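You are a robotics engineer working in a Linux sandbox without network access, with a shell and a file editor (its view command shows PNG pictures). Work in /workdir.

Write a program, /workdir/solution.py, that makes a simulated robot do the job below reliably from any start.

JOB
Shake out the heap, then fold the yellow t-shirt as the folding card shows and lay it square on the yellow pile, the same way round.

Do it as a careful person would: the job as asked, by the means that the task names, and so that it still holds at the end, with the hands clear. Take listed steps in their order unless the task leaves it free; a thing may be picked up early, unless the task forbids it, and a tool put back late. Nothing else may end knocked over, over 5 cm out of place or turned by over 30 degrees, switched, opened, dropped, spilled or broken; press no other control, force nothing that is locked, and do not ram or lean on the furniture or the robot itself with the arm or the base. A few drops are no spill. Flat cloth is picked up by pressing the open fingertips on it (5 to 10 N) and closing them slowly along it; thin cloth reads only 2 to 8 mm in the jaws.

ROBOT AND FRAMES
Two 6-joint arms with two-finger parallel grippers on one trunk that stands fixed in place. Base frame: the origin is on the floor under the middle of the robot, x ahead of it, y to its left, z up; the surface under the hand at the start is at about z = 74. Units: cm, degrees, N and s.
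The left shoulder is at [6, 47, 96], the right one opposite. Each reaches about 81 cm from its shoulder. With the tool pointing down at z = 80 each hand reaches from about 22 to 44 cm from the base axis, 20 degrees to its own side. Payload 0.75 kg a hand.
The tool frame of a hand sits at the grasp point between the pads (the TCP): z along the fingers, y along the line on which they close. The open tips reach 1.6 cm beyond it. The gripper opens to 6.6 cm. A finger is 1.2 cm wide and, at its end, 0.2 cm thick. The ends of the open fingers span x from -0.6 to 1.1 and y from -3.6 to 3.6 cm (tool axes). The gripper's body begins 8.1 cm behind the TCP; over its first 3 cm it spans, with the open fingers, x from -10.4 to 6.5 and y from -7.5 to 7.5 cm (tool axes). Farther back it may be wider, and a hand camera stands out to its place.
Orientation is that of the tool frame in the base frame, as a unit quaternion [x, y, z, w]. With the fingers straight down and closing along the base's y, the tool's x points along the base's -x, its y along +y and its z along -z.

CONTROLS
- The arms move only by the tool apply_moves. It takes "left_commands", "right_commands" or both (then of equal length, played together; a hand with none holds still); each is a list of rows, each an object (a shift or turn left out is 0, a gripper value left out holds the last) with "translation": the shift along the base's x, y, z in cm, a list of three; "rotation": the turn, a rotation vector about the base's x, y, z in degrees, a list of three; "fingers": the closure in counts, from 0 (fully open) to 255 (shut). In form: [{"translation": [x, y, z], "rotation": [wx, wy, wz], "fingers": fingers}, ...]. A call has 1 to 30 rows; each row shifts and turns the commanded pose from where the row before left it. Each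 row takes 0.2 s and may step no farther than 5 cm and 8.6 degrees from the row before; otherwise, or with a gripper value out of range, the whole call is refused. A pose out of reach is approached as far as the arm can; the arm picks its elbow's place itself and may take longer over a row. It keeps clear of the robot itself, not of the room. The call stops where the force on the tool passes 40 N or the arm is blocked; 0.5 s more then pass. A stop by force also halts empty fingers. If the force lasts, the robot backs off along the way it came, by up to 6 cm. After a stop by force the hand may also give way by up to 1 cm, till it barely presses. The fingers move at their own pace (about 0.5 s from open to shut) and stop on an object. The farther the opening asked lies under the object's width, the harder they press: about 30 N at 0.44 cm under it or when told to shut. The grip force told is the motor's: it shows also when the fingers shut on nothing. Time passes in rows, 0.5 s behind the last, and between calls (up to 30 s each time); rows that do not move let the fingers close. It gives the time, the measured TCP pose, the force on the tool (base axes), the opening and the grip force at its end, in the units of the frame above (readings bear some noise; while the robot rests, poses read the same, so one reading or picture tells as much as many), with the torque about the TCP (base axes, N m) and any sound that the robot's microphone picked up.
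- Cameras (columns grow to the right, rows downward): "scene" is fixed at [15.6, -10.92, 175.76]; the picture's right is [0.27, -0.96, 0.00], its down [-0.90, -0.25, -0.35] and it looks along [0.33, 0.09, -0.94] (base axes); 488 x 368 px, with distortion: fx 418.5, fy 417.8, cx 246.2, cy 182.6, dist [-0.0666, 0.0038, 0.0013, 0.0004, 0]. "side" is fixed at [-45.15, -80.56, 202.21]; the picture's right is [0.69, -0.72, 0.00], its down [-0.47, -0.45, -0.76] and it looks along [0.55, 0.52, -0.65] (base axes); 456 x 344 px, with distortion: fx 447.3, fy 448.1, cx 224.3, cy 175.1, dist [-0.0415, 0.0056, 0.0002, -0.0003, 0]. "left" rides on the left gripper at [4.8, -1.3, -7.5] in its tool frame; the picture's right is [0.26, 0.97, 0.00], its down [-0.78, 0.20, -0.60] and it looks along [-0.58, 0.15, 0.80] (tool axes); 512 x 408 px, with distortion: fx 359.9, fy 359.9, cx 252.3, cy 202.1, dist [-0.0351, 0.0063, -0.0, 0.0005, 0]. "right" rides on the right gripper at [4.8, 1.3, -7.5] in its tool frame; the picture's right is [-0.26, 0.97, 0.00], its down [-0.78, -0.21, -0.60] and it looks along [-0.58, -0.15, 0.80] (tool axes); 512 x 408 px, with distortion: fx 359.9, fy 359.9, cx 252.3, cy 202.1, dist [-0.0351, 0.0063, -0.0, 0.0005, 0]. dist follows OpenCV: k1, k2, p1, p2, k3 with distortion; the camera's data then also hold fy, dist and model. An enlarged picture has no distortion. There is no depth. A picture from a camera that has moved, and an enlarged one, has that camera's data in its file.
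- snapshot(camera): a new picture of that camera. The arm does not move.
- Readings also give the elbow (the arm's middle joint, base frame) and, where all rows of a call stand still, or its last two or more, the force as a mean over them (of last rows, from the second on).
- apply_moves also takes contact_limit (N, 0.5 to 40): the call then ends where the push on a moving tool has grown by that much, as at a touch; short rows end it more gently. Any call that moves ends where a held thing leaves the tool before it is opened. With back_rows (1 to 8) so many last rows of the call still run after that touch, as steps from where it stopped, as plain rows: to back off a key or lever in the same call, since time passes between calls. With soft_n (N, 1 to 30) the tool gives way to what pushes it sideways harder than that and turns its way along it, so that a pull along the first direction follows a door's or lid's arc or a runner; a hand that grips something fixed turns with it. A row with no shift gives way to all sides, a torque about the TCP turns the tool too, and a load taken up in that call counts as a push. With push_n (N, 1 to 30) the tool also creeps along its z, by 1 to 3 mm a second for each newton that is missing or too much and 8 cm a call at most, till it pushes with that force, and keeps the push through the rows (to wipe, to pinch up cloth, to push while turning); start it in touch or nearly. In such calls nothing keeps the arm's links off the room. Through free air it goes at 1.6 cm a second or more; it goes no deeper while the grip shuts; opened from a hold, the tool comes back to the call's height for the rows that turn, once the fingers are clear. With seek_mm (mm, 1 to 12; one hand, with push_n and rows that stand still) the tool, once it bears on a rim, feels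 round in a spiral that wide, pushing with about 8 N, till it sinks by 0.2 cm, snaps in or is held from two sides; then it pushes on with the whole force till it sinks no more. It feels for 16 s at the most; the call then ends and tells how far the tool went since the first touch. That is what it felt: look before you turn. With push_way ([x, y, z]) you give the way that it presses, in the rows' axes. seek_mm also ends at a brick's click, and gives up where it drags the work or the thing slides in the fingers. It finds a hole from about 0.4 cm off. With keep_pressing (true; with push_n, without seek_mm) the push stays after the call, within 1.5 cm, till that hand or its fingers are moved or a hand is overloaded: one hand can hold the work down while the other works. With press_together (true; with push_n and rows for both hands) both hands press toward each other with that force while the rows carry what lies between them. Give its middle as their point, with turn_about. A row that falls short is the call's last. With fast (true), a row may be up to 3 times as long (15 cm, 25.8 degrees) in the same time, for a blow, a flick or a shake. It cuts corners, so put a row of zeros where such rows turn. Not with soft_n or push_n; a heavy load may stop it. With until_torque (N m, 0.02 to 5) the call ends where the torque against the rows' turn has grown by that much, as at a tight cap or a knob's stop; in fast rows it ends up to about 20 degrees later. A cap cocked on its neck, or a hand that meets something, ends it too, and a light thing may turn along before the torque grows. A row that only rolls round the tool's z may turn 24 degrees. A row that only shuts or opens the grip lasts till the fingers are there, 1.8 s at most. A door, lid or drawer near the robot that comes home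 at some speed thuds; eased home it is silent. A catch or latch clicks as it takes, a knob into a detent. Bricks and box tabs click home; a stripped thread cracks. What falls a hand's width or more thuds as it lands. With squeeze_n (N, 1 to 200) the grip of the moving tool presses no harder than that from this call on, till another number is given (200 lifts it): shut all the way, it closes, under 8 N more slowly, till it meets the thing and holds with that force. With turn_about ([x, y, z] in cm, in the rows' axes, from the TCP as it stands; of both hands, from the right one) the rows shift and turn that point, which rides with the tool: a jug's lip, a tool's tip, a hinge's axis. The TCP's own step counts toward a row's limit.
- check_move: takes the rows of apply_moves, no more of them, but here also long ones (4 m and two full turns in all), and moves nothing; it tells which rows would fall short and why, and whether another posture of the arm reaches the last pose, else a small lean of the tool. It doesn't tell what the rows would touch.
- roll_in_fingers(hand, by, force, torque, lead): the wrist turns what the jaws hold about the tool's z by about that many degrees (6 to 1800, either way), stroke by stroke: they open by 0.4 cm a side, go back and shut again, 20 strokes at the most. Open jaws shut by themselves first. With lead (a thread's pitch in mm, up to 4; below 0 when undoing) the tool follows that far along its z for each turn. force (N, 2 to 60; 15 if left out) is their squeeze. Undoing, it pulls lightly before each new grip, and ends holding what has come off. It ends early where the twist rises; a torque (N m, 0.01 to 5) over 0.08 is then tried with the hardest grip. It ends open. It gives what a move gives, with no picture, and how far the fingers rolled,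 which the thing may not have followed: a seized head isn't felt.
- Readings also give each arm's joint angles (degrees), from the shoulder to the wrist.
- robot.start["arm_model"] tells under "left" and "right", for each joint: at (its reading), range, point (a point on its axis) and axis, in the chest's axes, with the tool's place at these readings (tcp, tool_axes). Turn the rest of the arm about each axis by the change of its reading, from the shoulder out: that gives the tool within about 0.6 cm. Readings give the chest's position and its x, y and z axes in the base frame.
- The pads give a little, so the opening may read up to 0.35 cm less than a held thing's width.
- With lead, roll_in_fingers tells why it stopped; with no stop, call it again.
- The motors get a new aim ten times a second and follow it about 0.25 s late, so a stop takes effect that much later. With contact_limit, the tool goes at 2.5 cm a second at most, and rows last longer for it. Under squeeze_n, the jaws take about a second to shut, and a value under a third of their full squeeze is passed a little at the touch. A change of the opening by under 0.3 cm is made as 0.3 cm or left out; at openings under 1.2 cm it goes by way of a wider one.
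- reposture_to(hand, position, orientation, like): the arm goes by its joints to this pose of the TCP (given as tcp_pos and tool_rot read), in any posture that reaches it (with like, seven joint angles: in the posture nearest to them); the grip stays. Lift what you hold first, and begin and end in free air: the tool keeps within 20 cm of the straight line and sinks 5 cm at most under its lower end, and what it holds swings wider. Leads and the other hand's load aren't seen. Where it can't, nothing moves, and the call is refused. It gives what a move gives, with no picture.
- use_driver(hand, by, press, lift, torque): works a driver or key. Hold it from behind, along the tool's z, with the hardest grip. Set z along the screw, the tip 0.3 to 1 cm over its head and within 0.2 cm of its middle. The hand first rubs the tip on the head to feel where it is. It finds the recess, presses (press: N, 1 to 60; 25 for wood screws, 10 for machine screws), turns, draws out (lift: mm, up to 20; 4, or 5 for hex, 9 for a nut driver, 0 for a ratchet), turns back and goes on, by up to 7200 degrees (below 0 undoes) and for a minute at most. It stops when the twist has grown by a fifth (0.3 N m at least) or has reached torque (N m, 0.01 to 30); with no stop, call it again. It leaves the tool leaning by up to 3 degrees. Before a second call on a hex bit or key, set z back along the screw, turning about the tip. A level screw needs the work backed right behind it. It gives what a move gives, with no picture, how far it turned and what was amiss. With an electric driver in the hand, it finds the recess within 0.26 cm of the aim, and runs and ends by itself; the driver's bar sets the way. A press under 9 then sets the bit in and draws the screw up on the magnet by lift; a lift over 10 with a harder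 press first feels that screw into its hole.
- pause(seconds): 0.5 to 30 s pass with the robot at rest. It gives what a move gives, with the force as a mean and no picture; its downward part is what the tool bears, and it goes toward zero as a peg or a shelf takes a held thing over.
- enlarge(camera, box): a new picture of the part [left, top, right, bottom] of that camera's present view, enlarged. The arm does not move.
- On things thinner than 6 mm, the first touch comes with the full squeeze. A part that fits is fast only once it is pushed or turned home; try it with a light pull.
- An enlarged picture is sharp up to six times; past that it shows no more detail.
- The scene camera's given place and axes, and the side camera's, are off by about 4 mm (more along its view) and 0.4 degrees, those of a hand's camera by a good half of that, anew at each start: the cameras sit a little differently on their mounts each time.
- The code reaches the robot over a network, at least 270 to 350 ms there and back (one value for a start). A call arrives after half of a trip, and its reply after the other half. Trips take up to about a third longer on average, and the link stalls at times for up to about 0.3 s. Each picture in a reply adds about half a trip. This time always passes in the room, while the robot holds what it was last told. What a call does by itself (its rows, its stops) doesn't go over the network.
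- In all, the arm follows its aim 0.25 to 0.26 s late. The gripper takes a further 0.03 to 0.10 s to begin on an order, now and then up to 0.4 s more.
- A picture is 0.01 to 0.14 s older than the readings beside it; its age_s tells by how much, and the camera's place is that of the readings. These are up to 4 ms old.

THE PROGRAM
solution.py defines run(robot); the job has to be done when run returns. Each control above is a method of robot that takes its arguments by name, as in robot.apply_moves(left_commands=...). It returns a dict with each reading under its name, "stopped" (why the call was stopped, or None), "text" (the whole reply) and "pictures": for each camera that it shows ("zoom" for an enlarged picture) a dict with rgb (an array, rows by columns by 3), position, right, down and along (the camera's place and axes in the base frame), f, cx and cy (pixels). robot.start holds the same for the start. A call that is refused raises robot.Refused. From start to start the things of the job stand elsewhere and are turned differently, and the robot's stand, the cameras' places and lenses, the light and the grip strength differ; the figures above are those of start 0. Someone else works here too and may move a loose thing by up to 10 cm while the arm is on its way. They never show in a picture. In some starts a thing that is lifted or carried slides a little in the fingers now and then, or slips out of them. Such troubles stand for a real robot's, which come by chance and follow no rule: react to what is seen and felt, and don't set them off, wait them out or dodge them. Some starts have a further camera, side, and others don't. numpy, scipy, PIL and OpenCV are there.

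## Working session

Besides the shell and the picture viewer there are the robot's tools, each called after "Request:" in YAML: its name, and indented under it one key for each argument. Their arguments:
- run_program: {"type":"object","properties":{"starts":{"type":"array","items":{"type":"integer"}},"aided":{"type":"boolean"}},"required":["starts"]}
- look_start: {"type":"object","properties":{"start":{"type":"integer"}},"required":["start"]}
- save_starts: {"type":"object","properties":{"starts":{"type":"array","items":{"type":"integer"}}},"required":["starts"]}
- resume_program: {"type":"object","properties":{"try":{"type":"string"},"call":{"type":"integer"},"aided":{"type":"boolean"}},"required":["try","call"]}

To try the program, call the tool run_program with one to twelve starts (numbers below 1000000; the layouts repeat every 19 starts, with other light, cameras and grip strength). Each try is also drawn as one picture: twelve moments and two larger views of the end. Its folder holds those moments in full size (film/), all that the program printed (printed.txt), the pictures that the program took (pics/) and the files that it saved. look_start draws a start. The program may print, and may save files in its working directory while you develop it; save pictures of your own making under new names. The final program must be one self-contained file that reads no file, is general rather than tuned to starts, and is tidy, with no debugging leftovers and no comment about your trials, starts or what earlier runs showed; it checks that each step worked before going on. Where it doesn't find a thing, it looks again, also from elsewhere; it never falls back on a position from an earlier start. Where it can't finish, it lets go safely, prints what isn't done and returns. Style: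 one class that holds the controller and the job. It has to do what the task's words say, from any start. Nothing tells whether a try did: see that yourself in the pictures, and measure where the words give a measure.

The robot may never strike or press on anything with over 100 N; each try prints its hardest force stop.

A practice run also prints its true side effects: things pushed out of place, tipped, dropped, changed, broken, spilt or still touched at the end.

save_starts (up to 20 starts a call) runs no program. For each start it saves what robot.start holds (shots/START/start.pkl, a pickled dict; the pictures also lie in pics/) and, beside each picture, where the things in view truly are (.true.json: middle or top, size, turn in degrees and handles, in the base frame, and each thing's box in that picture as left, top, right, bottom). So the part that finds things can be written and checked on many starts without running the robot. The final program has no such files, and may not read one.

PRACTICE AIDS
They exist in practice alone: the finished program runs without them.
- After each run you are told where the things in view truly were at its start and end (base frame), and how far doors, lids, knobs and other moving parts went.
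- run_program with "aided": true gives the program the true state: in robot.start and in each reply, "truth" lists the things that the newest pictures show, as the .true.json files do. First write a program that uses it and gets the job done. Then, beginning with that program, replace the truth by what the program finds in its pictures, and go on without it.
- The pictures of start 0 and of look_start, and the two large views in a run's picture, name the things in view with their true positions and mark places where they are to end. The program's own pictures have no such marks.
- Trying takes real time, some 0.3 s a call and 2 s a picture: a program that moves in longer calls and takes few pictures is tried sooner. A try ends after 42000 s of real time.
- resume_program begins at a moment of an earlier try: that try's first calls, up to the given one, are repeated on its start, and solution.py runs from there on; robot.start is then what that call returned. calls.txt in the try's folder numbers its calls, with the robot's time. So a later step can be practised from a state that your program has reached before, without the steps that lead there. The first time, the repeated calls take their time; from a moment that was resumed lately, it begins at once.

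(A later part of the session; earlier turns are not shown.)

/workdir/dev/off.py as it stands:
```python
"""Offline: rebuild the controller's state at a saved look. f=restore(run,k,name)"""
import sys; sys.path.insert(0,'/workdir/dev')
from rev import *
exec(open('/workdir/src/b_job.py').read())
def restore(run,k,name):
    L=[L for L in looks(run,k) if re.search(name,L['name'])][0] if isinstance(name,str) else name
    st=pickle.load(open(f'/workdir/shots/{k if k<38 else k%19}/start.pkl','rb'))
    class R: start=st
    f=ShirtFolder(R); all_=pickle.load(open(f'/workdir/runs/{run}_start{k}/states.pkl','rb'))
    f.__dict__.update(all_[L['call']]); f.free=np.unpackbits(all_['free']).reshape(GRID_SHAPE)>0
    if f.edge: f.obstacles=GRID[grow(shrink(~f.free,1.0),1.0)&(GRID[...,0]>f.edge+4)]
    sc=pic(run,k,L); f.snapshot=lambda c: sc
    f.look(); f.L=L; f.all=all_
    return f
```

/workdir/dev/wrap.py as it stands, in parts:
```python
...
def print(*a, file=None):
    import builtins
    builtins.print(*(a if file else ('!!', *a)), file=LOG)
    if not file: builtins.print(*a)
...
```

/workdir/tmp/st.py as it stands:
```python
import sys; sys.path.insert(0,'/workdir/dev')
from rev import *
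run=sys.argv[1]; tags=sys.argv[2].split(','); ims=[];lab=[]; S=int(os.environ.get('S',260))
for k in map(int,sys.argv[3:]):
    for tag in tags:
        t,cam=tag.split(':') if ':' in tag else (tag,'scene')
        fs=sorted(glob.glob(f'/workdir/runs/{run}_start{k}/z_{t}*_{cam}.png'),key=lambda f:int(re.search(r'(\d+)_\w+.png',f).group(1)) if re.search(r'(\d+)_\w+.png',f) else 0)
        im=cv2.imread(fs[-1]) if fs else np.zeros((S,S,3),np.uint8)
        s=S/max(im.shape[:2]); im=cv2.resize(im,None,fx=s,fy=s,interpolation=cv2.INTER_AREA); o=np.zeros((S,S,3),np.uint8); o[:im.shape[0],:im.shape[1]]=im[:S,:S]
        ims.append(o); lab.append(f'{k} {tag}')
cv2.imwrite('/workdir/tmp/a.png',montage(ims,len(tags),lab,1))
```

View /workdir/tmp/a.png

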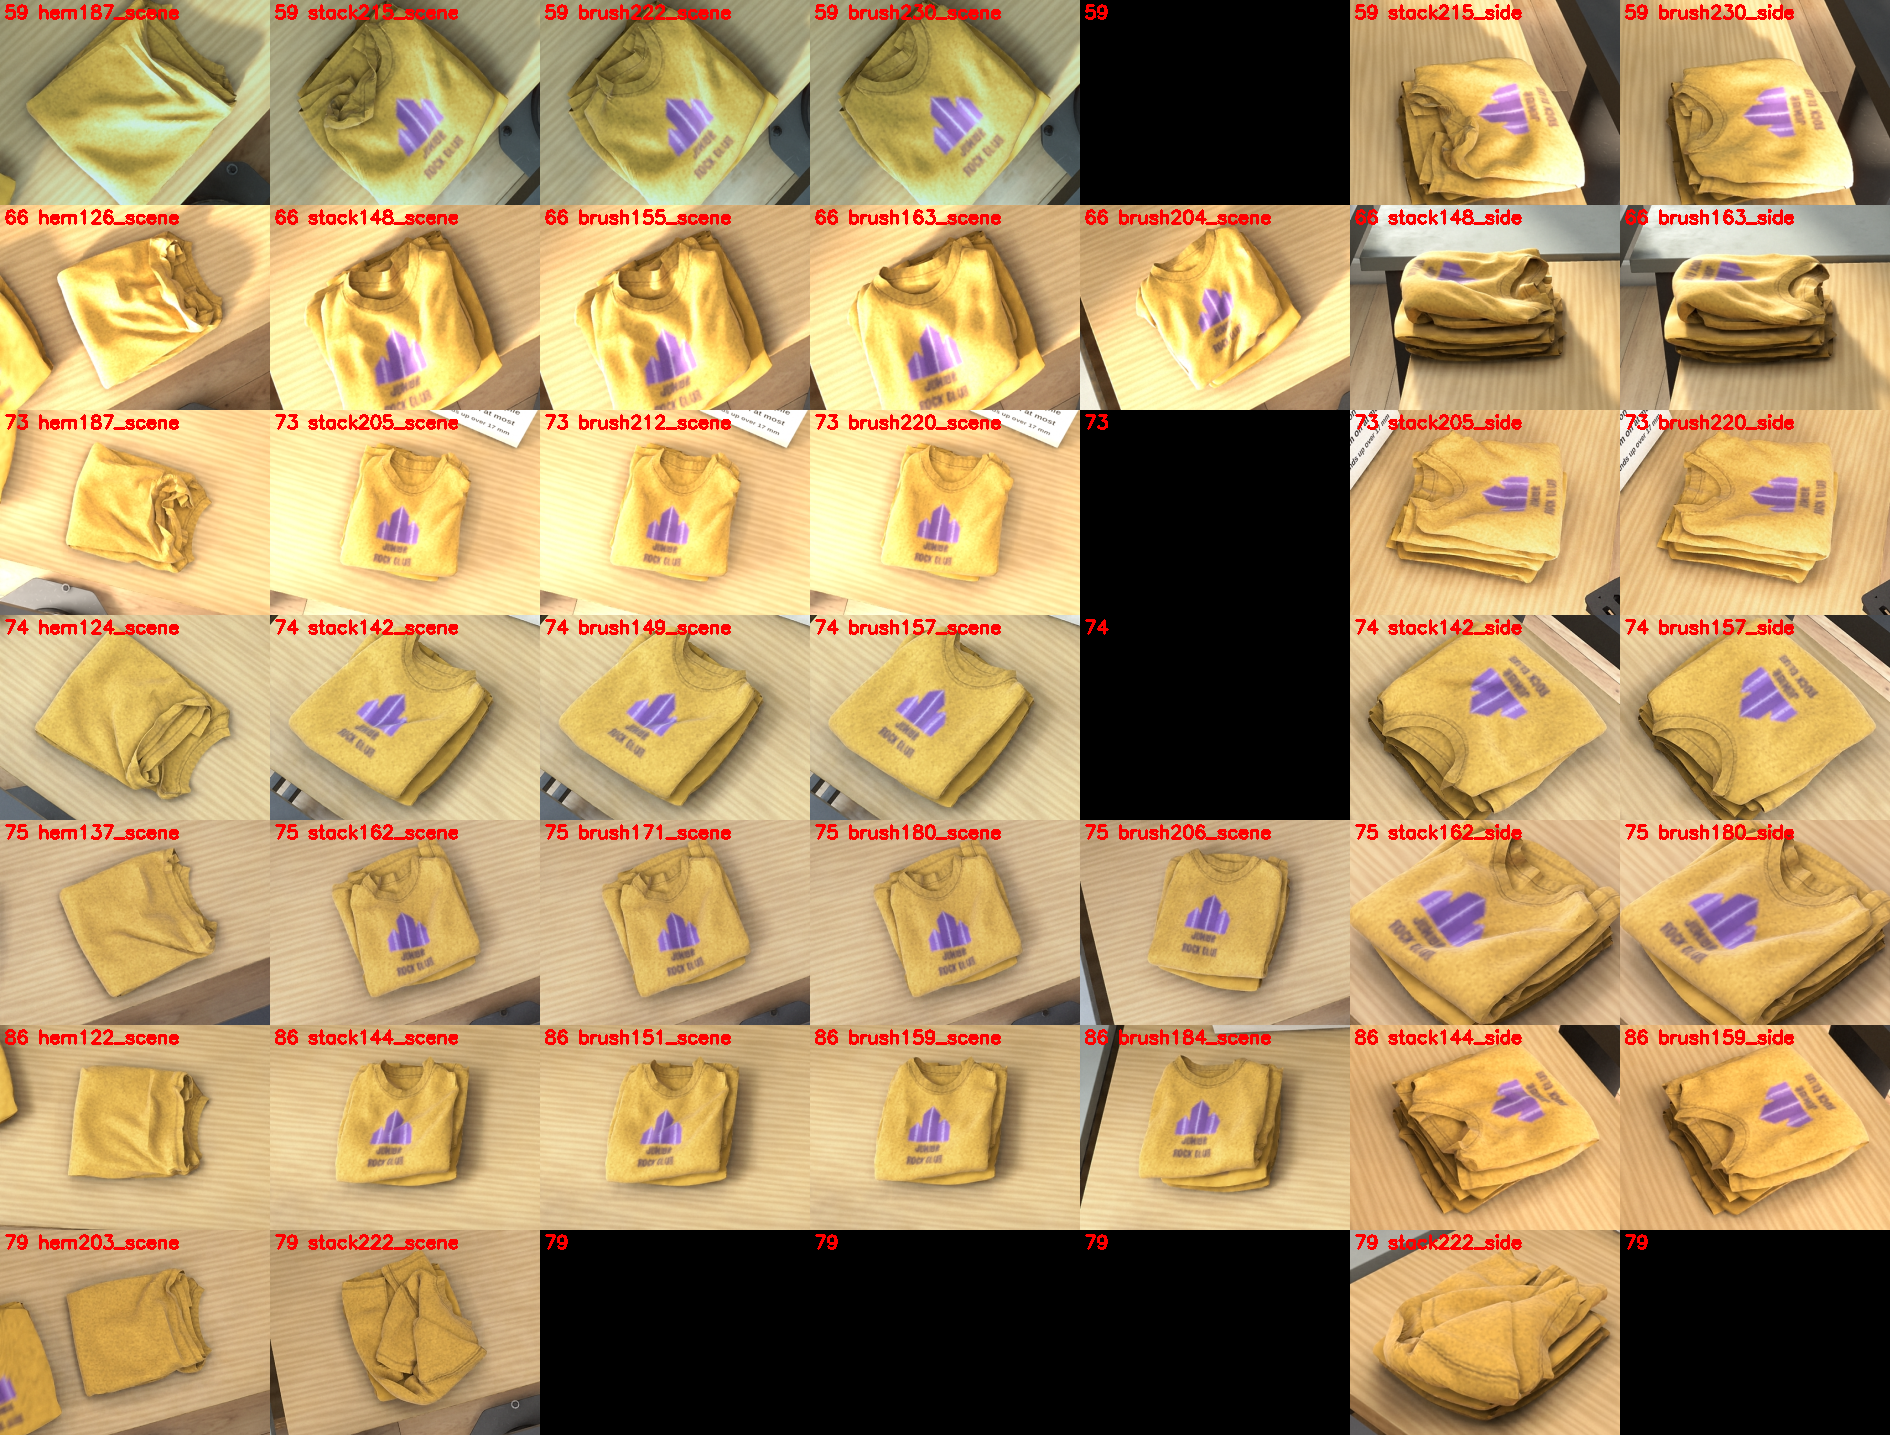

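```bash
cd /workdir && cat tmp/sl.py; python tmp/sl.py 043,046 2>&1 | cut -c1-330; grep -n "stopped in row" -B8 -A4 runs/046_start79/log.txt | cut -c1-220 | head -24
```

```text
import sys; sys.path.insert(0,'/workdir/dev')
from rev import *
import ast
r=lambda v:np.round(v,1).tolist()
for run in sys.argv[1].split(','):
  for k in starts(run):
    log=open(f'runs/{run}_start{k}/log.txt').read(); LL=looks(run,k)
    for m in re.finditer(r'== stack call (\d+)',log):
        b=log[m.end():].split('\n==')[0]; call=int(m.group(1))
        h=re.search(r"at hang (\{.*?\})",b); l=re.search(r"at laid (\{.*?\})",b)
        if not l: continue
        prev=[L for L in LL if L['call']<=call][-1]; L=[L for L in LL if L['call']>call and L['name'].endswith('stack')]
        if not L: continue
        L=[x for x in L if x['call']<call+40][-1]; P=prev['pile']; T=L['T']
        if T['centre'][2]<78: continue
        c=local(np.array(T['corners']),P); c=c[np.argsort(c[:,1])]; fold=c[:2][np.argsort(c[:2,0])]; col=c[2:][np.argsort(c[2:,0])]
        H=ast.literal_eval(h.group(1)); Q=ast.literal_eval(l.group(1)); e=re.findall(r'ends (\[.*?\]) sides (\[.*?\])',b)[-1]
        pr=re.search(r'print (\S+) (\[.*?\])',b)
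        print(run,k,'pile',r(P),'| fold u',r(fold[:,0]),'v',r(fold[:,1]),'| col u',r(col[:,0]),'v',r(col[:,1]),'| mid',r(local(T['centre'],P)),'neck',r(local(T['neck'],P)),T['neck'][2],'top',T['top_z'])
        print('        hang',H['left'][:2],H['right'][:2],'dz',r(H['left'][2]-H['right'][2]),'laid',Q['left'][:2],Q['right'][:2],'dz',r(Q['left'][2]-Q['right'][2]),e, pr and pr.groups())
043 57 pile [40.6, 21.2, 3.5] | fold u [-13.0, 7.2] v [-8.7, -10.6] | col u [-10.4, 8.2] v [12.4, 9.8] | mid [-1.2, -0.8] neck [-1.4, 7.9] 82.4 top 83.7
        hang [7.7, -12.5] [-9.1, -11.8] dz 2.0 laid [7.5, 5.3] [-8.8, 4.8] dz -0.2 ('[-11.4, 12.4]', '[-8.8, 10.9]') ('26.0', '[-0.7, -3.5]')
043 58 pile [35.9, 24.2, 3.0] | fold u [-11.3, 8.7] v [-9.0, -11.0] | col u [-10.5, 8.2] v [12.8, 11.9] | mid [-0.8, -0.2] neck [-0.8, 9.9] 78.7 top 82.9
        hang [8.5, -12.9] [-9.5, -12.5] dz 1.5 laid [8.5, 5.2] [-9.4, 4.5] dz 0.0 ('[-10.1, 13.5]', '[-7.1, 12.6]') ('25.9', '[0.5, -2.7]')
043 62 pile [38.1, 23.4, -2.5] | fold u [-11.4, 9.8] v [-10.8, -11.2] | col u [-8.3, 9.8] v [11.3, 8.7] | mid [-0.4, -1.5] neck [-0.3, 9.5] 78.8 top 82.6
        hang [8.1, -13.5] [-8.3, -13.4] dz 2.1 laid [8.2, 5.4] [-8.1, 5.0] dz -0.3 ('[-11.7, 13.0]', '[-9.5, 10.3]') ('28.4', '[0.3, -3.0]')
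043 64 pile [39.1, 21.6, -3.0] | fold u [-10.1, 10.0] v [-10.0, -11.9] | col u [-10.5, 9.6] v [12.1, 10.1] | mid [-0.0, -1.0] neck [0.0, 10.0] 79.0 top 83.0
        hang [8.1, -12.5] [-9.5, -12.3] dz 2.0 laid [8.3, 5.2] [-9.6, 5.1] dz 0.0 ('[-11.8, 12.4]', '[-8.4, 12.1]') ('26.4', '[0.9, -4.1]')
043 72 pile [39.7, 21.6, 2.0] | fold u [-12.8, 8.0] v [-10.5, -13.0] | col u [-9.1, 9.0] v [11.1, 9.0] | mid [-0.9, -2.1] neck [0.1, 8.2] 80.5 top 82.7
        hang [7.8, -12.3] [-9.5, -12.9] dz 1.8 laid [7.9, 5.5] [-9.2, 5.1] dz -0.1 ('[-11.2, 13.5]', '[-8.4, 12.0]') ('28.8', '[-0.6, -4.2]')
046 59 pile [37.0, 23.8, 6.5] | fold u [-8.9, 11.0] v [-9.3, -9.7] | col u [-9.8, 8.7] v [11.2, 11.1] | mid [0.1, -0.6] neck [-2.6, 7.1] 81.3 top 83.5
        hang [9.1, -11.7] [-9.3, -11.6] dz 1.6 laid [9.0, 5.0] [-9.0, 5.0] dz -0.3 ('[-11.2, 13.0]', '[-10.6, 10.0]') ('27.2', '[0.8, -2.6]')
046 66 pile [40.1, 21.4, 3.0] | fold u [-7.0, 12.5] v [-9.8, -10.6] | col u [-7.4, 11.4] v [9.8, 9.5] | mid [1.9, -1.7] neck [-0.7, 7.7] 81.3 top 83.2
        hang [8.1, -12.7] [-9.7, -12.2] dz 1.7 laid [8.2, 5.2] [-9.6, 4.9] dz -0.1 ('[-11.5, 12.3]', '[-8.3, 12.5]') ('24.3', '[2.8, -3.3]')
046 73 pile [45.0, 19.7, -1.5] | fold u [-11.6, 8.4] v [-9.6, -12.6] | col u [-9.0, 9.9] v [11.0, 9.9] | mid [-0.7, -1.5] neck [-0.1, 9.1] 79.7 top 82.7
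        hang [7.8, -11.7] [-9.1, -12.2] dz 1.9 laid [7.6, 5.4] [-8.7, 5.2] dz -0.6 ('[-10.4, 13.4]', '[-7.7, 11.8]') ('27.0', '[-0.0, -4.2]')
046 74 pile [37.8, 24.1, 0.5] | fold u [-8.0, 13.1] v [-10.9, -10.6] | col u [-9.1, 10.7] v [10.3, 9.3] | mid [1.4, -0.9] neck [-0.1, 10.2] 78.4 top 82.3
        hang [8.6, -12.7] [-9.0, -13.0] dz 1.4 laid [8.7, 6.4] [-8.4, 5.8] dz -0.1 ('[-12.3, 12.9]', '[-9.8, 10.3]') ('27.2', '[1.6, -1.8]')
046 75 pile [42.7, 21.3, -2.0] | fold u [-10.4, 10.1] v [-10.0, -11.8] | col u [-9.5, 11.5] v [12.5, 9.1] | mid [0.4, -1.5] neck [0.1, 8.2] 79.6 top 82.4
        hang [8.9, -12.4] [-10.1, -11.6] dz 2.0 laid [8.9, 4.8] [-10.1, 4.6] dz 0.0 ('[-11.1, 12.2]', '[-8.6, 12.3]') ('29.3', '[1.1, -3.3]')
046 79 pile [40.6, 21.8, 5.5] | fold u [-12.3, 4.4] v [-9.2, -12.3] | col u [-7.6, 8.3] v [13.4, 12.6] | mid [-1.6, -1.9] neck [-9.3, 1.4] 79.5 top 83.5
        hang [8.5, -13.5] [-8.3, -13.3] dz 1.5 laid [8.2, 5.5] [-7.8, 5.1] dz 0.0 ('[-11.2, 13.4]', '[-9.2, 10.5]') None
046 86 pile [41.5, 19.0, 4.5] | fold u [-8.4, 11.3] v [-10.2, -11.0] | col u [-12.2, 8.2] v [10.5, 11.0] | mid [-0.2, -0.9] neck [-1.2, 10.3] 78.9 top 83.2
        hang [8.8, -12.4] [-9.7, -12.1] dz 1.4 laid [8.6, 4.9] [-9.6, 5.0] dz -0.1 ('[-11.5, 11.8]', '[-8.9, 12.3]') ('26.2', '[1.7, -2.7]')
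96-     l [19.6, 61.6, 104.0, 0.4, -1.2, 46.9] err [-0.4, -0.4, 0.0] F [-2.1, -1.6, -1.7] w 6.58 q [-45, -29, 0, 118, -1, 93, 2]
97-  look v09_make_room 97 T [[21.5, 3.0, 71.1], [52.2, 5.6, 74.6], [66.1, -30.1, 74.1], [21.8, -24.8, 64.4]] neck [42.7, -26.3, 74.6] open 0.72 top 77.7 pile [40.2, 24.7, 7.0]
98-== lay_face_down call 97 wall 1638 t 167.9
99-== turn_over call 97 wall 1638 t 167.9
100-  pinch {'left': [51.4, 2.8, 74.0, 14.2, -4.3, 2.8], 'right': [55.5, -34.6, 74.0, 0.2, 5.0, -1.9]} [4.0, 3.6]
101-[98] turn_over 10r wall 1645 t 172.7  left joints allow a turn about the tool's z of: [220.0, -120.0] | right joints allow a turn about the tool's z of: [160.0, -180.0]
102-     l [51.1, 5.2, 76.3, 14.1, -4.9, 2.3] err [-0.1, 0.4, 0.2] F [1.0, -0.8, 0.5] w 3.97 q [46, 58, 0, 51, -9, 60, 52]
103-     r [55.2, -36.8, 76.5, 0.7, 5.1, -2.3] err [-0.2, -0.4, 0.4] F [0.4, -0.1, 1.1] w 3.52 q [12, 42, 0, 80, 3, 55, 12]
104:[99] turn_over 13r push wall 1699 t 175.7 stopped in row 11 (left hand): the force on the tool passed its limit at 40 N (the readings are from after the stop); the commanded pose is now the measured one 
105-     l [51.5, 4.3, 74.2, 16.1, -6.2, 3.4] err [0.0, 2.5, 0.1] F [2.4, -1.8, 1.6] w 2.02 q [46, 60, 0, 51, -10, 55, 54]
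106-     r [55.4, -36.1, 74.0, 0.1, 5.2, -2.9] err [-0.3, -2.4, 0.1] F [2.4, 1.9, 4.3] w 1.3 q [13, 46, 0, 79, 4, 54, 13]
107:!! EXPECT a move was stopped (stopped in row 11 (left hand): the force on the tool passed its limit at 40 N (the readings are from after the stop); the commanded pose is now the measured one)
108:!! A step went wrong: a move was stopped (stopped in row 11 (left hand): the force on the tool passed its limit at 40 N (the readings are from after the stop); the commanded pose is now the measured one).
109-[100] start 6r wall 1757 t 178.0  right joints allow a turn about the tool's z of: [160.0, -180.0] | stops so far: 1, the hardest at 40 N
110-     r [54.9, -37.2, 82.2, -1.8, 4.7, -2.9] err [-0.5, -0.6, -1.3] F [-1.1, 0.0, -1.4] w 3.2 q [12, 38, 0, 76, 3, 66, 13]
111-[101] start 6r wall 1801 t 180.1  right joints allow a turn about the tool's z of: [170.0, -180.0] | stops so far: 1, the hardest at 40 N
112-     r [20.4, -66.3, 104.5, -0.7, 0.7, -54.0] err [0.4, -0.3, 0.5] F [-1.6, -0.7, -0.6] w 3.2 q [-49, -22, 0, 112, -3, 90, 5]
```

```bash
cd /workdir && cat tmp/cp2.py; for k in 84 90 79; do awk '/== stack/{p=1} p&&n++<26' runs/046_start$k/log.txt | grep -v "look v\|ends\|TRUTH" | sed 's/left joints.*//; s/right joints.*//' | cut -c1-175 | head -19; echo; done
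```

```text
import sys; sys.path.insert(0,'/workdir/dev')
from off import *
ims=[];lab=[]
for run in sys.argv[1].split(','):
  for k in starts(run):
    log=open(f'runs/{run}_start{k}/log.txt').read()
    for m in re.finditer(r'== stack call (\d+)',log):
        b=log[m.start():]; w=re.search(r"widths (\[.*?\]) (\{.*?\})",b); call=int(m.group(1))
        if not w: continue
        L=[L for L in looks(run,k) if L['call']<=call][-1]
        zs=[z for z in glob.glob(f'runs/{run}_start{k}/z_hem*_scene.png') if 0<call-int(re.search(r'hem(\d+)',z).group(1))+1<30]
        if not zs or len(L['grips'])<2: continue
        g=L['grips'][:2]; c=np.mean([q[0][:2] for q in g],0)
        o,cc=ortho(zpic(zs[0]),(c[0]+14,c[0]-14,c[1]+14,c[1]-9),12,TABLE+1)
        for pose,op in g: cv2.line(o,*(tuple(cc(pose[:2]+s*op/2*heading(pose[5]+90)).tolist()) for s in(1,-1)),(0,0,255),1)
        for p,col in zip(L['T']['own_corners'],[(0,160,0),(0,90,0),(255,255,0),(0,120,255)]): cv2.circle(o,tuple(cc(p).tolist()),4,col,1)
        ims.append(o); lab.append(f'{run} {k} {w.group(1)}')
cv2.imwrite('/workdir/tmp/a.png',montage(ims,6,lab,1)); print(len(ims))
== stack call 155 wall 4336 t 346.3
  pinch {'left': [33.1, -7.2, 74.0, 20.0, -3.7, -48.4], 'right': [46.2, -7.8, 74.0, -5.9, 6.8, 41.3]} [6.4, 6.4]
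[156] stack 11r wall 4349 t 350.6  
     l [30.6, -8.4, 77.5, 21.3, -6.5, -48.8] err [-0.1, 0.7, -0.3] F [-0.4, 1.1, 1.5] w 6.56 q [73, 57, 0, 53, -25, 60, 36]
     r [47.9, -11.0, 77.6, -6.7, 7.4, 40.6] err [-0.3, -0.9, -0.2] F [1.0, 0.2, 1.7] w 6.4 q [36, 53, 0, 58, 13, 71, -10]
[157] stack 13r push wall 4539 t 354.7  
     l [33.0, -7.7, 75.4, 20.9, -6.3, -49.7] err [-0.8, -0.4, 0.5] F [-2.9, 1.7, 10.0] w 0.84 q [71, 60, 0, 52, -25, 58, 32]
     r [46.6, -7.7, 74.9, -6.1, 8.2, 40.1] err [0.6, -1.4, 0.2] F [0.5, -2.8, 12.4] w 0.86 q [39, 57, 0, 55, 13, 68, -6]
  widths [0.84, 0.86] {'left': [-0.1, -0.5], 'right': [0.4, 0.1]} gap 13.6
[158] stack 28r wall 4714 t 361.9 stopped in row 28 (left hand): the held thing left the tool; the commanded pose is now the measured one 
     l [29.9, 27.3, 96.8, 7.4, -62.1, -81.9] err [-0.2, 0.2, -0.5] F [1.3, -0.2, 0.2] w 0.0 q [4, -14, 0, 143, 69, 67, -118]
     r [32.3, 8.4, 95.0, -5.9, 40.4, -82.4] err [-0.1, -0.9, -2.3] F [-0.5, -0.4, -0.7] w 0.76 q [54, 32, 0, 71, 38, 50, 119]
!! EXPECT the shirt slipped from the fingers
!! A step went wrong: the shirt slipped from the fingers.
[159] start 6r wall 4755 t 364.4  
     l [29.1, 31.8, 103.0, 6.2, -63.0, -81.5] err [-0.2, -0.2, -0.3] F [-0.8, -0.3, -2.2] w 3.2 q [-8, -22, 0, 136, 60, 83, -107]
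[160] start 11r wall 4814 t 367.6  
     l [19.8, 61.4, 103.9, -1.1, -0.9, 45.9] err [-0.2, -0.4, -0.1] F [-1.0, -0.1, -1.0] w 3.2 q [-42, -30, 0, 119, -4, 93, 3]
== lay_aside call 160 wall 4814 t 367.6

== stack call 135 wall 3130 t 274.4
  pinch {'left': [36.1, -8.6, 74.0, 22.8, -5.9, -46.6], 'right': [48.4, -9.1, 74.0, -6.0, 6.7, 41.8]} [6.4, 6.4]
[136] stack 11r wall 3138 t 278.7  
     l [33.2, -10.5, 76.7, 23.6, -7.6, -47.2] err [-0.5, 0.3, -1.1] F [-0.5, 5.1, 0.7] w 6.56 q [72, 59, 0, 50, -23, 57, 35]
     r [50.1, -13.6, 77.3, -6.0, 6.7, 40.1] err [-0.4, -2.2, -0.5] F [-3.0, -2.5, -0.1] w 6.43 q [35, 54, 0, 56, 8, 72, -8]
[137] stack 13r push wall 3225 t 282.2  
     l [36.3, -9.5, 74.8, 23.8, -7.5, -47.9] err [-0.9, -1.1, -0.8] F [-0.9, -2.4, 11.5] w 0.34 q [68, 62, 0, 49, -23, 55, 32]
     r [49.1, -8.4, 74.5, -1.9, 10.5, 40.0] err [0.8, -2.1, -0.5] F [-0.5, -3.8, 13.2] w 0.71 q [40, 57, 0, 56, 9, 64, -4]
  widths [0.34, 0.71] {'left': [0.2, -0.9], 'right': [0.7, 0.6]} gap 12.9
[138] stack 3r wall 3263 t 283.6  
     l [35.9, -10.1, 74.9, 24.7, -8.1, -46.0] err [1.1, 0.4, 0.1] F [0.4, 3.1, 5.6] w 0.31 q [69, 62, 0, 48, -24, 55, 35]
[139] stack 6r push wall 3333 t 286.0  
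     l [34.8, -10.6, 74.9, 24.9, -7.9, -46.0] err [1.0, 0.3, 0.7] F [-0.4, 5.7, 10.2] w 4.39 q [70, 62, 0, 48, -25, 55, 36]
[140] stack 6r wall 3394 t 288.2  
     l [31.7, -9.9, 81.1, 22.9, -5.0, -46.6] err [0.1, 0.4, -2.2] F [1.1, -4.2, -1.2] w 3.16 q [73, 56, 0, 48, -22, 66, 34]
[141] stack 8r wall 3458 t 291.0  
     l [19.2, 61.0, 104.4, 0.3, -0.3, 47.2] err [-0.8, -1.0, 0.4] F [-1.4, -0.9, -1.6] w 3.16 q [-48, -32, 0, 119, 0, 92, 0]
  pinch {'left': [36.1, -8.2, 74.0, 34.2, -14.3, -46.4]} [6.4]
[142] stack 11r wall 3541 t 294.3  

== stack call 209 wall 6032 t 430.1
  pinch {'left': [35.1, -8.5, 74.0, 21.1, -5.9, -50.4], 'right': [47.5, -9.6, 74.0, -5.7, 7.0, 39.0]} [6.4, 6.4]
[210] stack 11r wall 6049 t 435.4  
     l [32.0, -9.4, 77.6, 22.3, -8.3, -50.9] err [-0.5, 1.2, -0.2] F [0.0, 2.2, 1.2] w 6.6 q [72, 56, 0, 55, -24, 58, 31]
     r [49.0, -12.1, 77.7, -5.5, 7.1, 38.6] err [-0.5, -0.0, -0.1] F [0.2, 0.7, 0.2] w 6.4 q [37, 53, 0, 57, 7, 70, -4]
[211] stack 13r push wall 6181 t 438.9  
     l [34.9, -9.5, 74.9, 23.3, -10.6, -51.2] err [-1.3, -0.3, 0.3] F [-2.9, 0.1, 11.3] w 0.62 q [69, 60, 0, 54, -24, 52, 30]
     r [47.7, -9.4, 74.2, -4.8, 7.4, 38.2] err [0.2, -0.4, -0.4] F [-0.9, -3.4, 11.8] w 0.72 q [40, 57, 0, 56, 7, 66, -1]
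  widths [0.62, 0.72] {'left': [-0.2, -1.0], 'right': [0.2, 0.2]} gap 12.8
[212] stack 29r wall 6434 t 445.8  
     l [26.4, 29.0, 99.6, 4.4, -64.0, -84.4] err [-1.2, 0.1, -0.4] F [-2.1, -4.6, -0.7] w 0.26 q [-3, -20, 0, 144, 67, 77, -117]
     r [28.2, 12.3, 98.1, -5.9, 40.9, -83.9] err [-1.1, 0.6, -1.9] F [2.5, 8.7, 1.6] w 0.64 q [63, 34, 0, 61, 27, 52, 136]
  at hang {'left': [8.5, -13.5, 99.6], 'right': [-8.3, -13.3, 98.1]} [0.26, 0.64]
[215] stack 4r wall 6525 t 448.7  
     l [26.8, 29.1, 98.5, 4.5, -63.8, -85.2] err [-0.8, 0.2, 0.0] F [1.1, -4.4, 0.1] w 0.26 q [-3, -18, 0, 145, 67, 76, -121]
     r [28.2, 12.1, 96.8, -5.6, 41.0, -84.4] err [-1.0, 0.4, -1.7] F [1.9, 9.0, -0.2] w 0.62 q [63, 34, 0, 64, 28, 50, 135]
[216] stack 1r wall 6557 t 449.7  
     l [27.4, 29.1, 97.5, 4.9, -63.9, -84.8] err [-0.9, 0.3, 0.0] F [-0.2, -5.2, 1.4] w 0.26 q [-3, -15, 0, 145, 68, 75, -124]
     r [28.6, 12.0, 97.9, -5.7, 41.4, -84.0] err [-1.6, 0.4, -1.3] F [-2.1, 0.8, -1.5] w 0.62 q [62, 34, 0, 62, 28, 52, 135]
```

```bash
cd /workdir && cat > tmp/cp3.py <<'E'
import sys,re,glob,ast,numpy as np
for run in sys.argv[1].split(','):
  for p in sorted(glob.glob(f'/workdir/runs/{run}_start*')):
    log=open(p+'/log.txt').read()
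    for m in re.finditer(r'== stack call (\d+)',log):
        b=log[m.end():].split('\n==')[0]; g=re.search(r"pinch (\{.*?\})",b); ws=re.findall(r"widths (\[.*?\])",b)
        if not g or not ws: continue
        g=ast.literal_eval(g.group(1)); L=re.findall(r"\n +l (\[.*?\]) err (\[.*?\]) F (\[.*?\]) w (\S+)",b); R=re.findall(r"\n +r (\[.*?\]) err (\[.*?\]) F (\[.*?\]) w (\S+)",b)
        pose=np.array(ast.literal_eval(L[1][0])); t=np.radians(pose[5]); fw=pose[3]*np.cos(t)+pose[4]*np.sin(t); tilt=-pose[3]*np.sin(t)+pose[4]*np.cos(t)
        h=re.search(r"at hang (\{.*?\}) (\[.*?\])",b); e=re.search(r'sides (\[.*?\])',b); s=ast.literal_eval(e.group(1))
        out=f"{p[-11:]} lean {fw:.0f} tilt {tilt:.0f} z {pose[2]} w {' '.join(ws)} width {s[1]-s[0]:.1f} pinchgap {np.hypot(*(np.array(g['left'])-g['right'])[:2]):.1f}"
        if h:
            H=ast.literal_eval(h.group(1)); pre=b[:h.start()]; l=re.findall(r"\n +l (\[.*?\]) err (\[.*?\]) F (\[.*?\])",pre)[-1]; r=re.findall(r"\n +r (\[.*?\]) err (\[.*?\]) F (\[.*?\])",pre)[-1]
            out+=f" | hang {h.group(2)} gap {H['left'][0]-H['right'][0]:.1f} lag {ast.literal_eval(r[1])[1]-ast.literal_eval(l[1])[1]:.1f} F {ast.literal_eval(r[2])[1]-ast.literal_eval(l[2])[1]:.1f}"
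        print(out)
E
python tmp/cp3.py 041,042,043,046; python tmp/cp2.py 043,046
```

```text
041_start21 lean 24 tilt 9 z 75.1 w [0.82, 0.66] width 21.0 pinchgap 10.9 | hang [0.48, 0.6] gap 16.1 lag -0.2 F 5.4
041_start29 lean 22 tilt 11 z 75.5 w [0.67, 0.86] width 19.2 pinchgap 12.8 | hang [0.61, 0.49] gap 17.7 lag -0.2 F 21.8
041_start30 lean 13 tilt 12 z 74.9 w [0.28, 0.82] [0.62, 0.84] width 19.4 pinchgap 11.9 | hang [0.44, 0.76] gap 12.9 lag 0.5 F 7.3
041_start33 lean 22 tilt 5 z 75.2 w [0.53, 0.43] [0.9, 0.71] width 19.2 pinchgap 11.0 | hang [0.78, 0.65] gap 12.8 lag 0.4 F 18.7
041_start34 lean 22 tilt 9 z 75.1 w [0.8, 0.84] width 20.5 pinchgap 12.3 | hang [0.73, 0.76] gap 17.2 lag 0.0 F 8.1
041_start37 lean 20 tilt 10 z 74.3 w [0.73, 0.73] width 19.5 pinchgap 12.3 | hang [0.66, 0.63] gap 16.5 lag 0.2 F 1.3
042_start41 lean 22 tilt 9 z 74.9 w [0.65, 0.76] width 19.8 pinchgap 11.5 | hang [0.43, 0.68] gap 16.7 lag -0.3 F 8.4
042_start46 lean 15 tilt 9 z 75.2 w [0.78, 0.74] width 20.2 pinchgap 12.7 | hang [0.71, 0.68] gap 16.7 lag 0.8 F 10.0
042_start47 lean 18 tilt 10 z 74.7 w [0.34, 0.87] width 18.9 pinchgap 12.3
042_start49 lean 26 tilt 11 z 75.3 w [0.43, 0.82] width 19.4 pinchgap 11.3
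042_start50 lean 20 tilt 10 z 74.8 w [0.77, 0.77] width 19.5 pinchgap 12.3 | hang [0.73, 0.66] gap 16.5 lag 0.7 F 11.0
042_start55 lean 20 tilt 11 z 74.9 w [0.74, 0.89] width 19.8 pinchgap 12.3 | hang [0.44, 0.78] gap 17.2 lag 0.0 F 9.8
042_start56 lean 25 tilt 10 z 74.3 w [0.73, 0.76] width 20.6 pinchgap 11.5 | hang [0.63, 0.66] gap 15.9 lag 0.4 F 12.1
043_start57 lean 22 tilt 13 z 74.9 w [0.62, 0.85] width 19.7 pinchgap 12.5 | hang [0.43, 0.78] gap 16.8 lag 0.6 F 8.9
043_start58 lean 28 tilt 14 z 75.3 w [0.7, 0.63] width 19.7 pinchgap 13.0 | hang [0.59, 0.44] gap 18.0 lag -0.2 F 13.4
043_start62 lean 26 tilt 14 z 74.7 w [0.56, 0.71] width 19.8 pinchgap 11.7 | hang [0.47, 0.65] gap 16.4 lag 0.1 F 12.6
043_start63 lean 19 tilt 13 z 75.0 w [0.48, 0.76] [0.48] [0.5] width 19.8 pinchgap 12.7
043_start64 lean 22 tilt 13 z 74.9 w [0.56, 0.66] width 20.5 pinchgap 13.1 | hang [0.52, 0.6] gap 17.6 lag 0.3 F 8.1
043_start67 lean 20 tilt 14 z 75.3 w [0.53, 0.82] width 21.3 pinchgap 12.7
043_start72 lean 26 tilt 14 z 75.0 w [0.78, 0.87] width 20.4 pinchgap 12.5 | hang [0.68, 0.49] gap 17.3 lag 0.1 F 6.2
046_start59 lean 20 tilt 6 z 75.1 w [0.34, 0.78] [0.5] width 20.6 pinchgap 13.6 | hang [0.39, 0.7] gap 18.4 lag 0.1 F 9.7
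046_start66 lean 23 tilt 12 z 75.1 w [0.68, 0.83] width 20.8 pinchgap 12.6 | hang [0.6, 0.7] gap 17.8 lag -0.2 F 9.6
046_start73 lean 24 tilt 12 z 75.1 w [0.65, 0.7] width 19.5 pinchgap 12.1 | hang [0.62, 0.6] gap 16.9 lag 0.2 F 7.7
046_start74 lean 24 tilt 5 z 74.9 w [0.83, 0.83] width 20.1 pinchgap 11.9 | hang [0.77, 0.74] gap 17.6 lag -0.8 F 12.7
046_start75 lean 21 tilt 12 z 74.3 w [0.84, 0.48] width 20.9 pinchgap 14.2 | hang [0.7, 0.44] gap 19.0 lag 0.1 F 11.4
046_start79 lean 23 tilt 12 z 74.9 w [0.62, 0.72] width 19.7 pinchgap 12.4 | hang [0.26, 0.64] gap 16.8 lag 0.5 F 13.3
046_start84 lean 18 tilt 12 z 75.4 w [0.84, 0.86] width 20.0 pinchgap 13.1
046_start86 lean 22 tilt 11 z 75.4 w [0.65, 0.83] width 21.2 pinchgap 13.9 | hang [0.5, 0.68] gap 18.5 lag 0.3 F 8.2
046_start90 lean 22 tilt 13 z 74.8 w [0.34, 0.71] [0.27] [0.2] width 19.7 pinchgap 12.3
16
```

View /workdir/tmp/a.png

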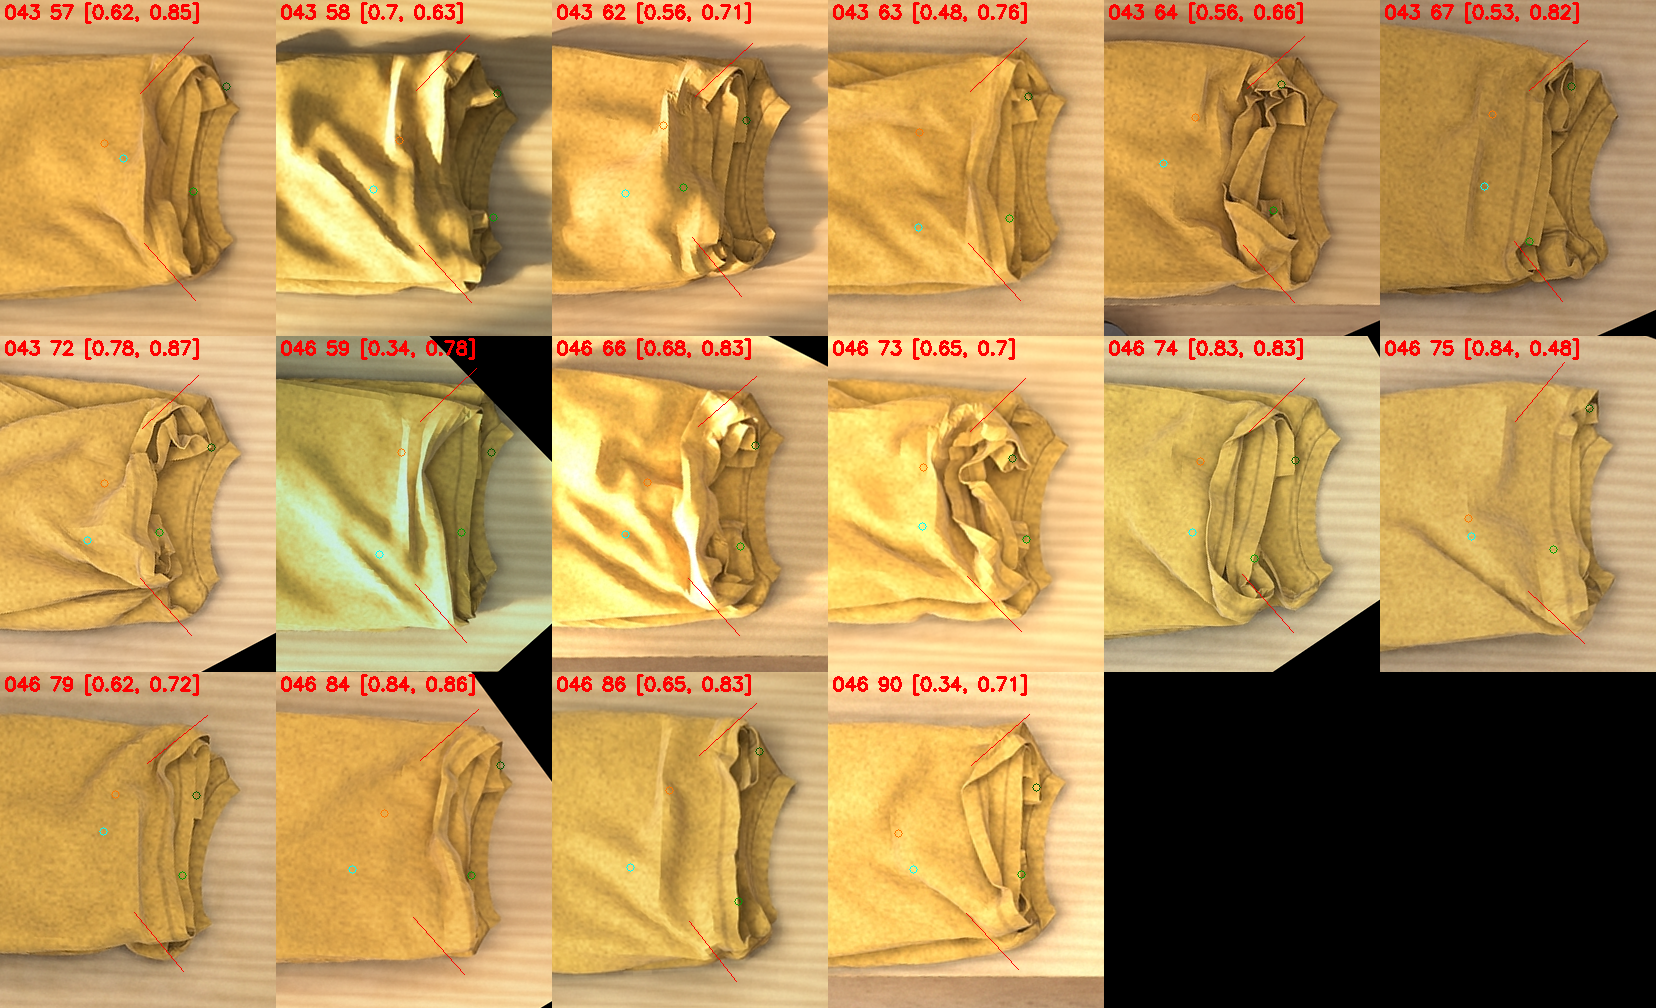

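```bash
cd /workdir && S=330 python tmp/st.py 046 hang,hang:side,laid,laid:side,stack 79 59 66 && python - <<'E'
import cv2,numpy as np
a=cv2.imread('/workdir/tmp/a.png'); cv2.imwrite('/workdir/tmp/a.png',np.vstack([a[i*330:i*330+252] for i in range(3)]))
E
```

```text
(no output)
```

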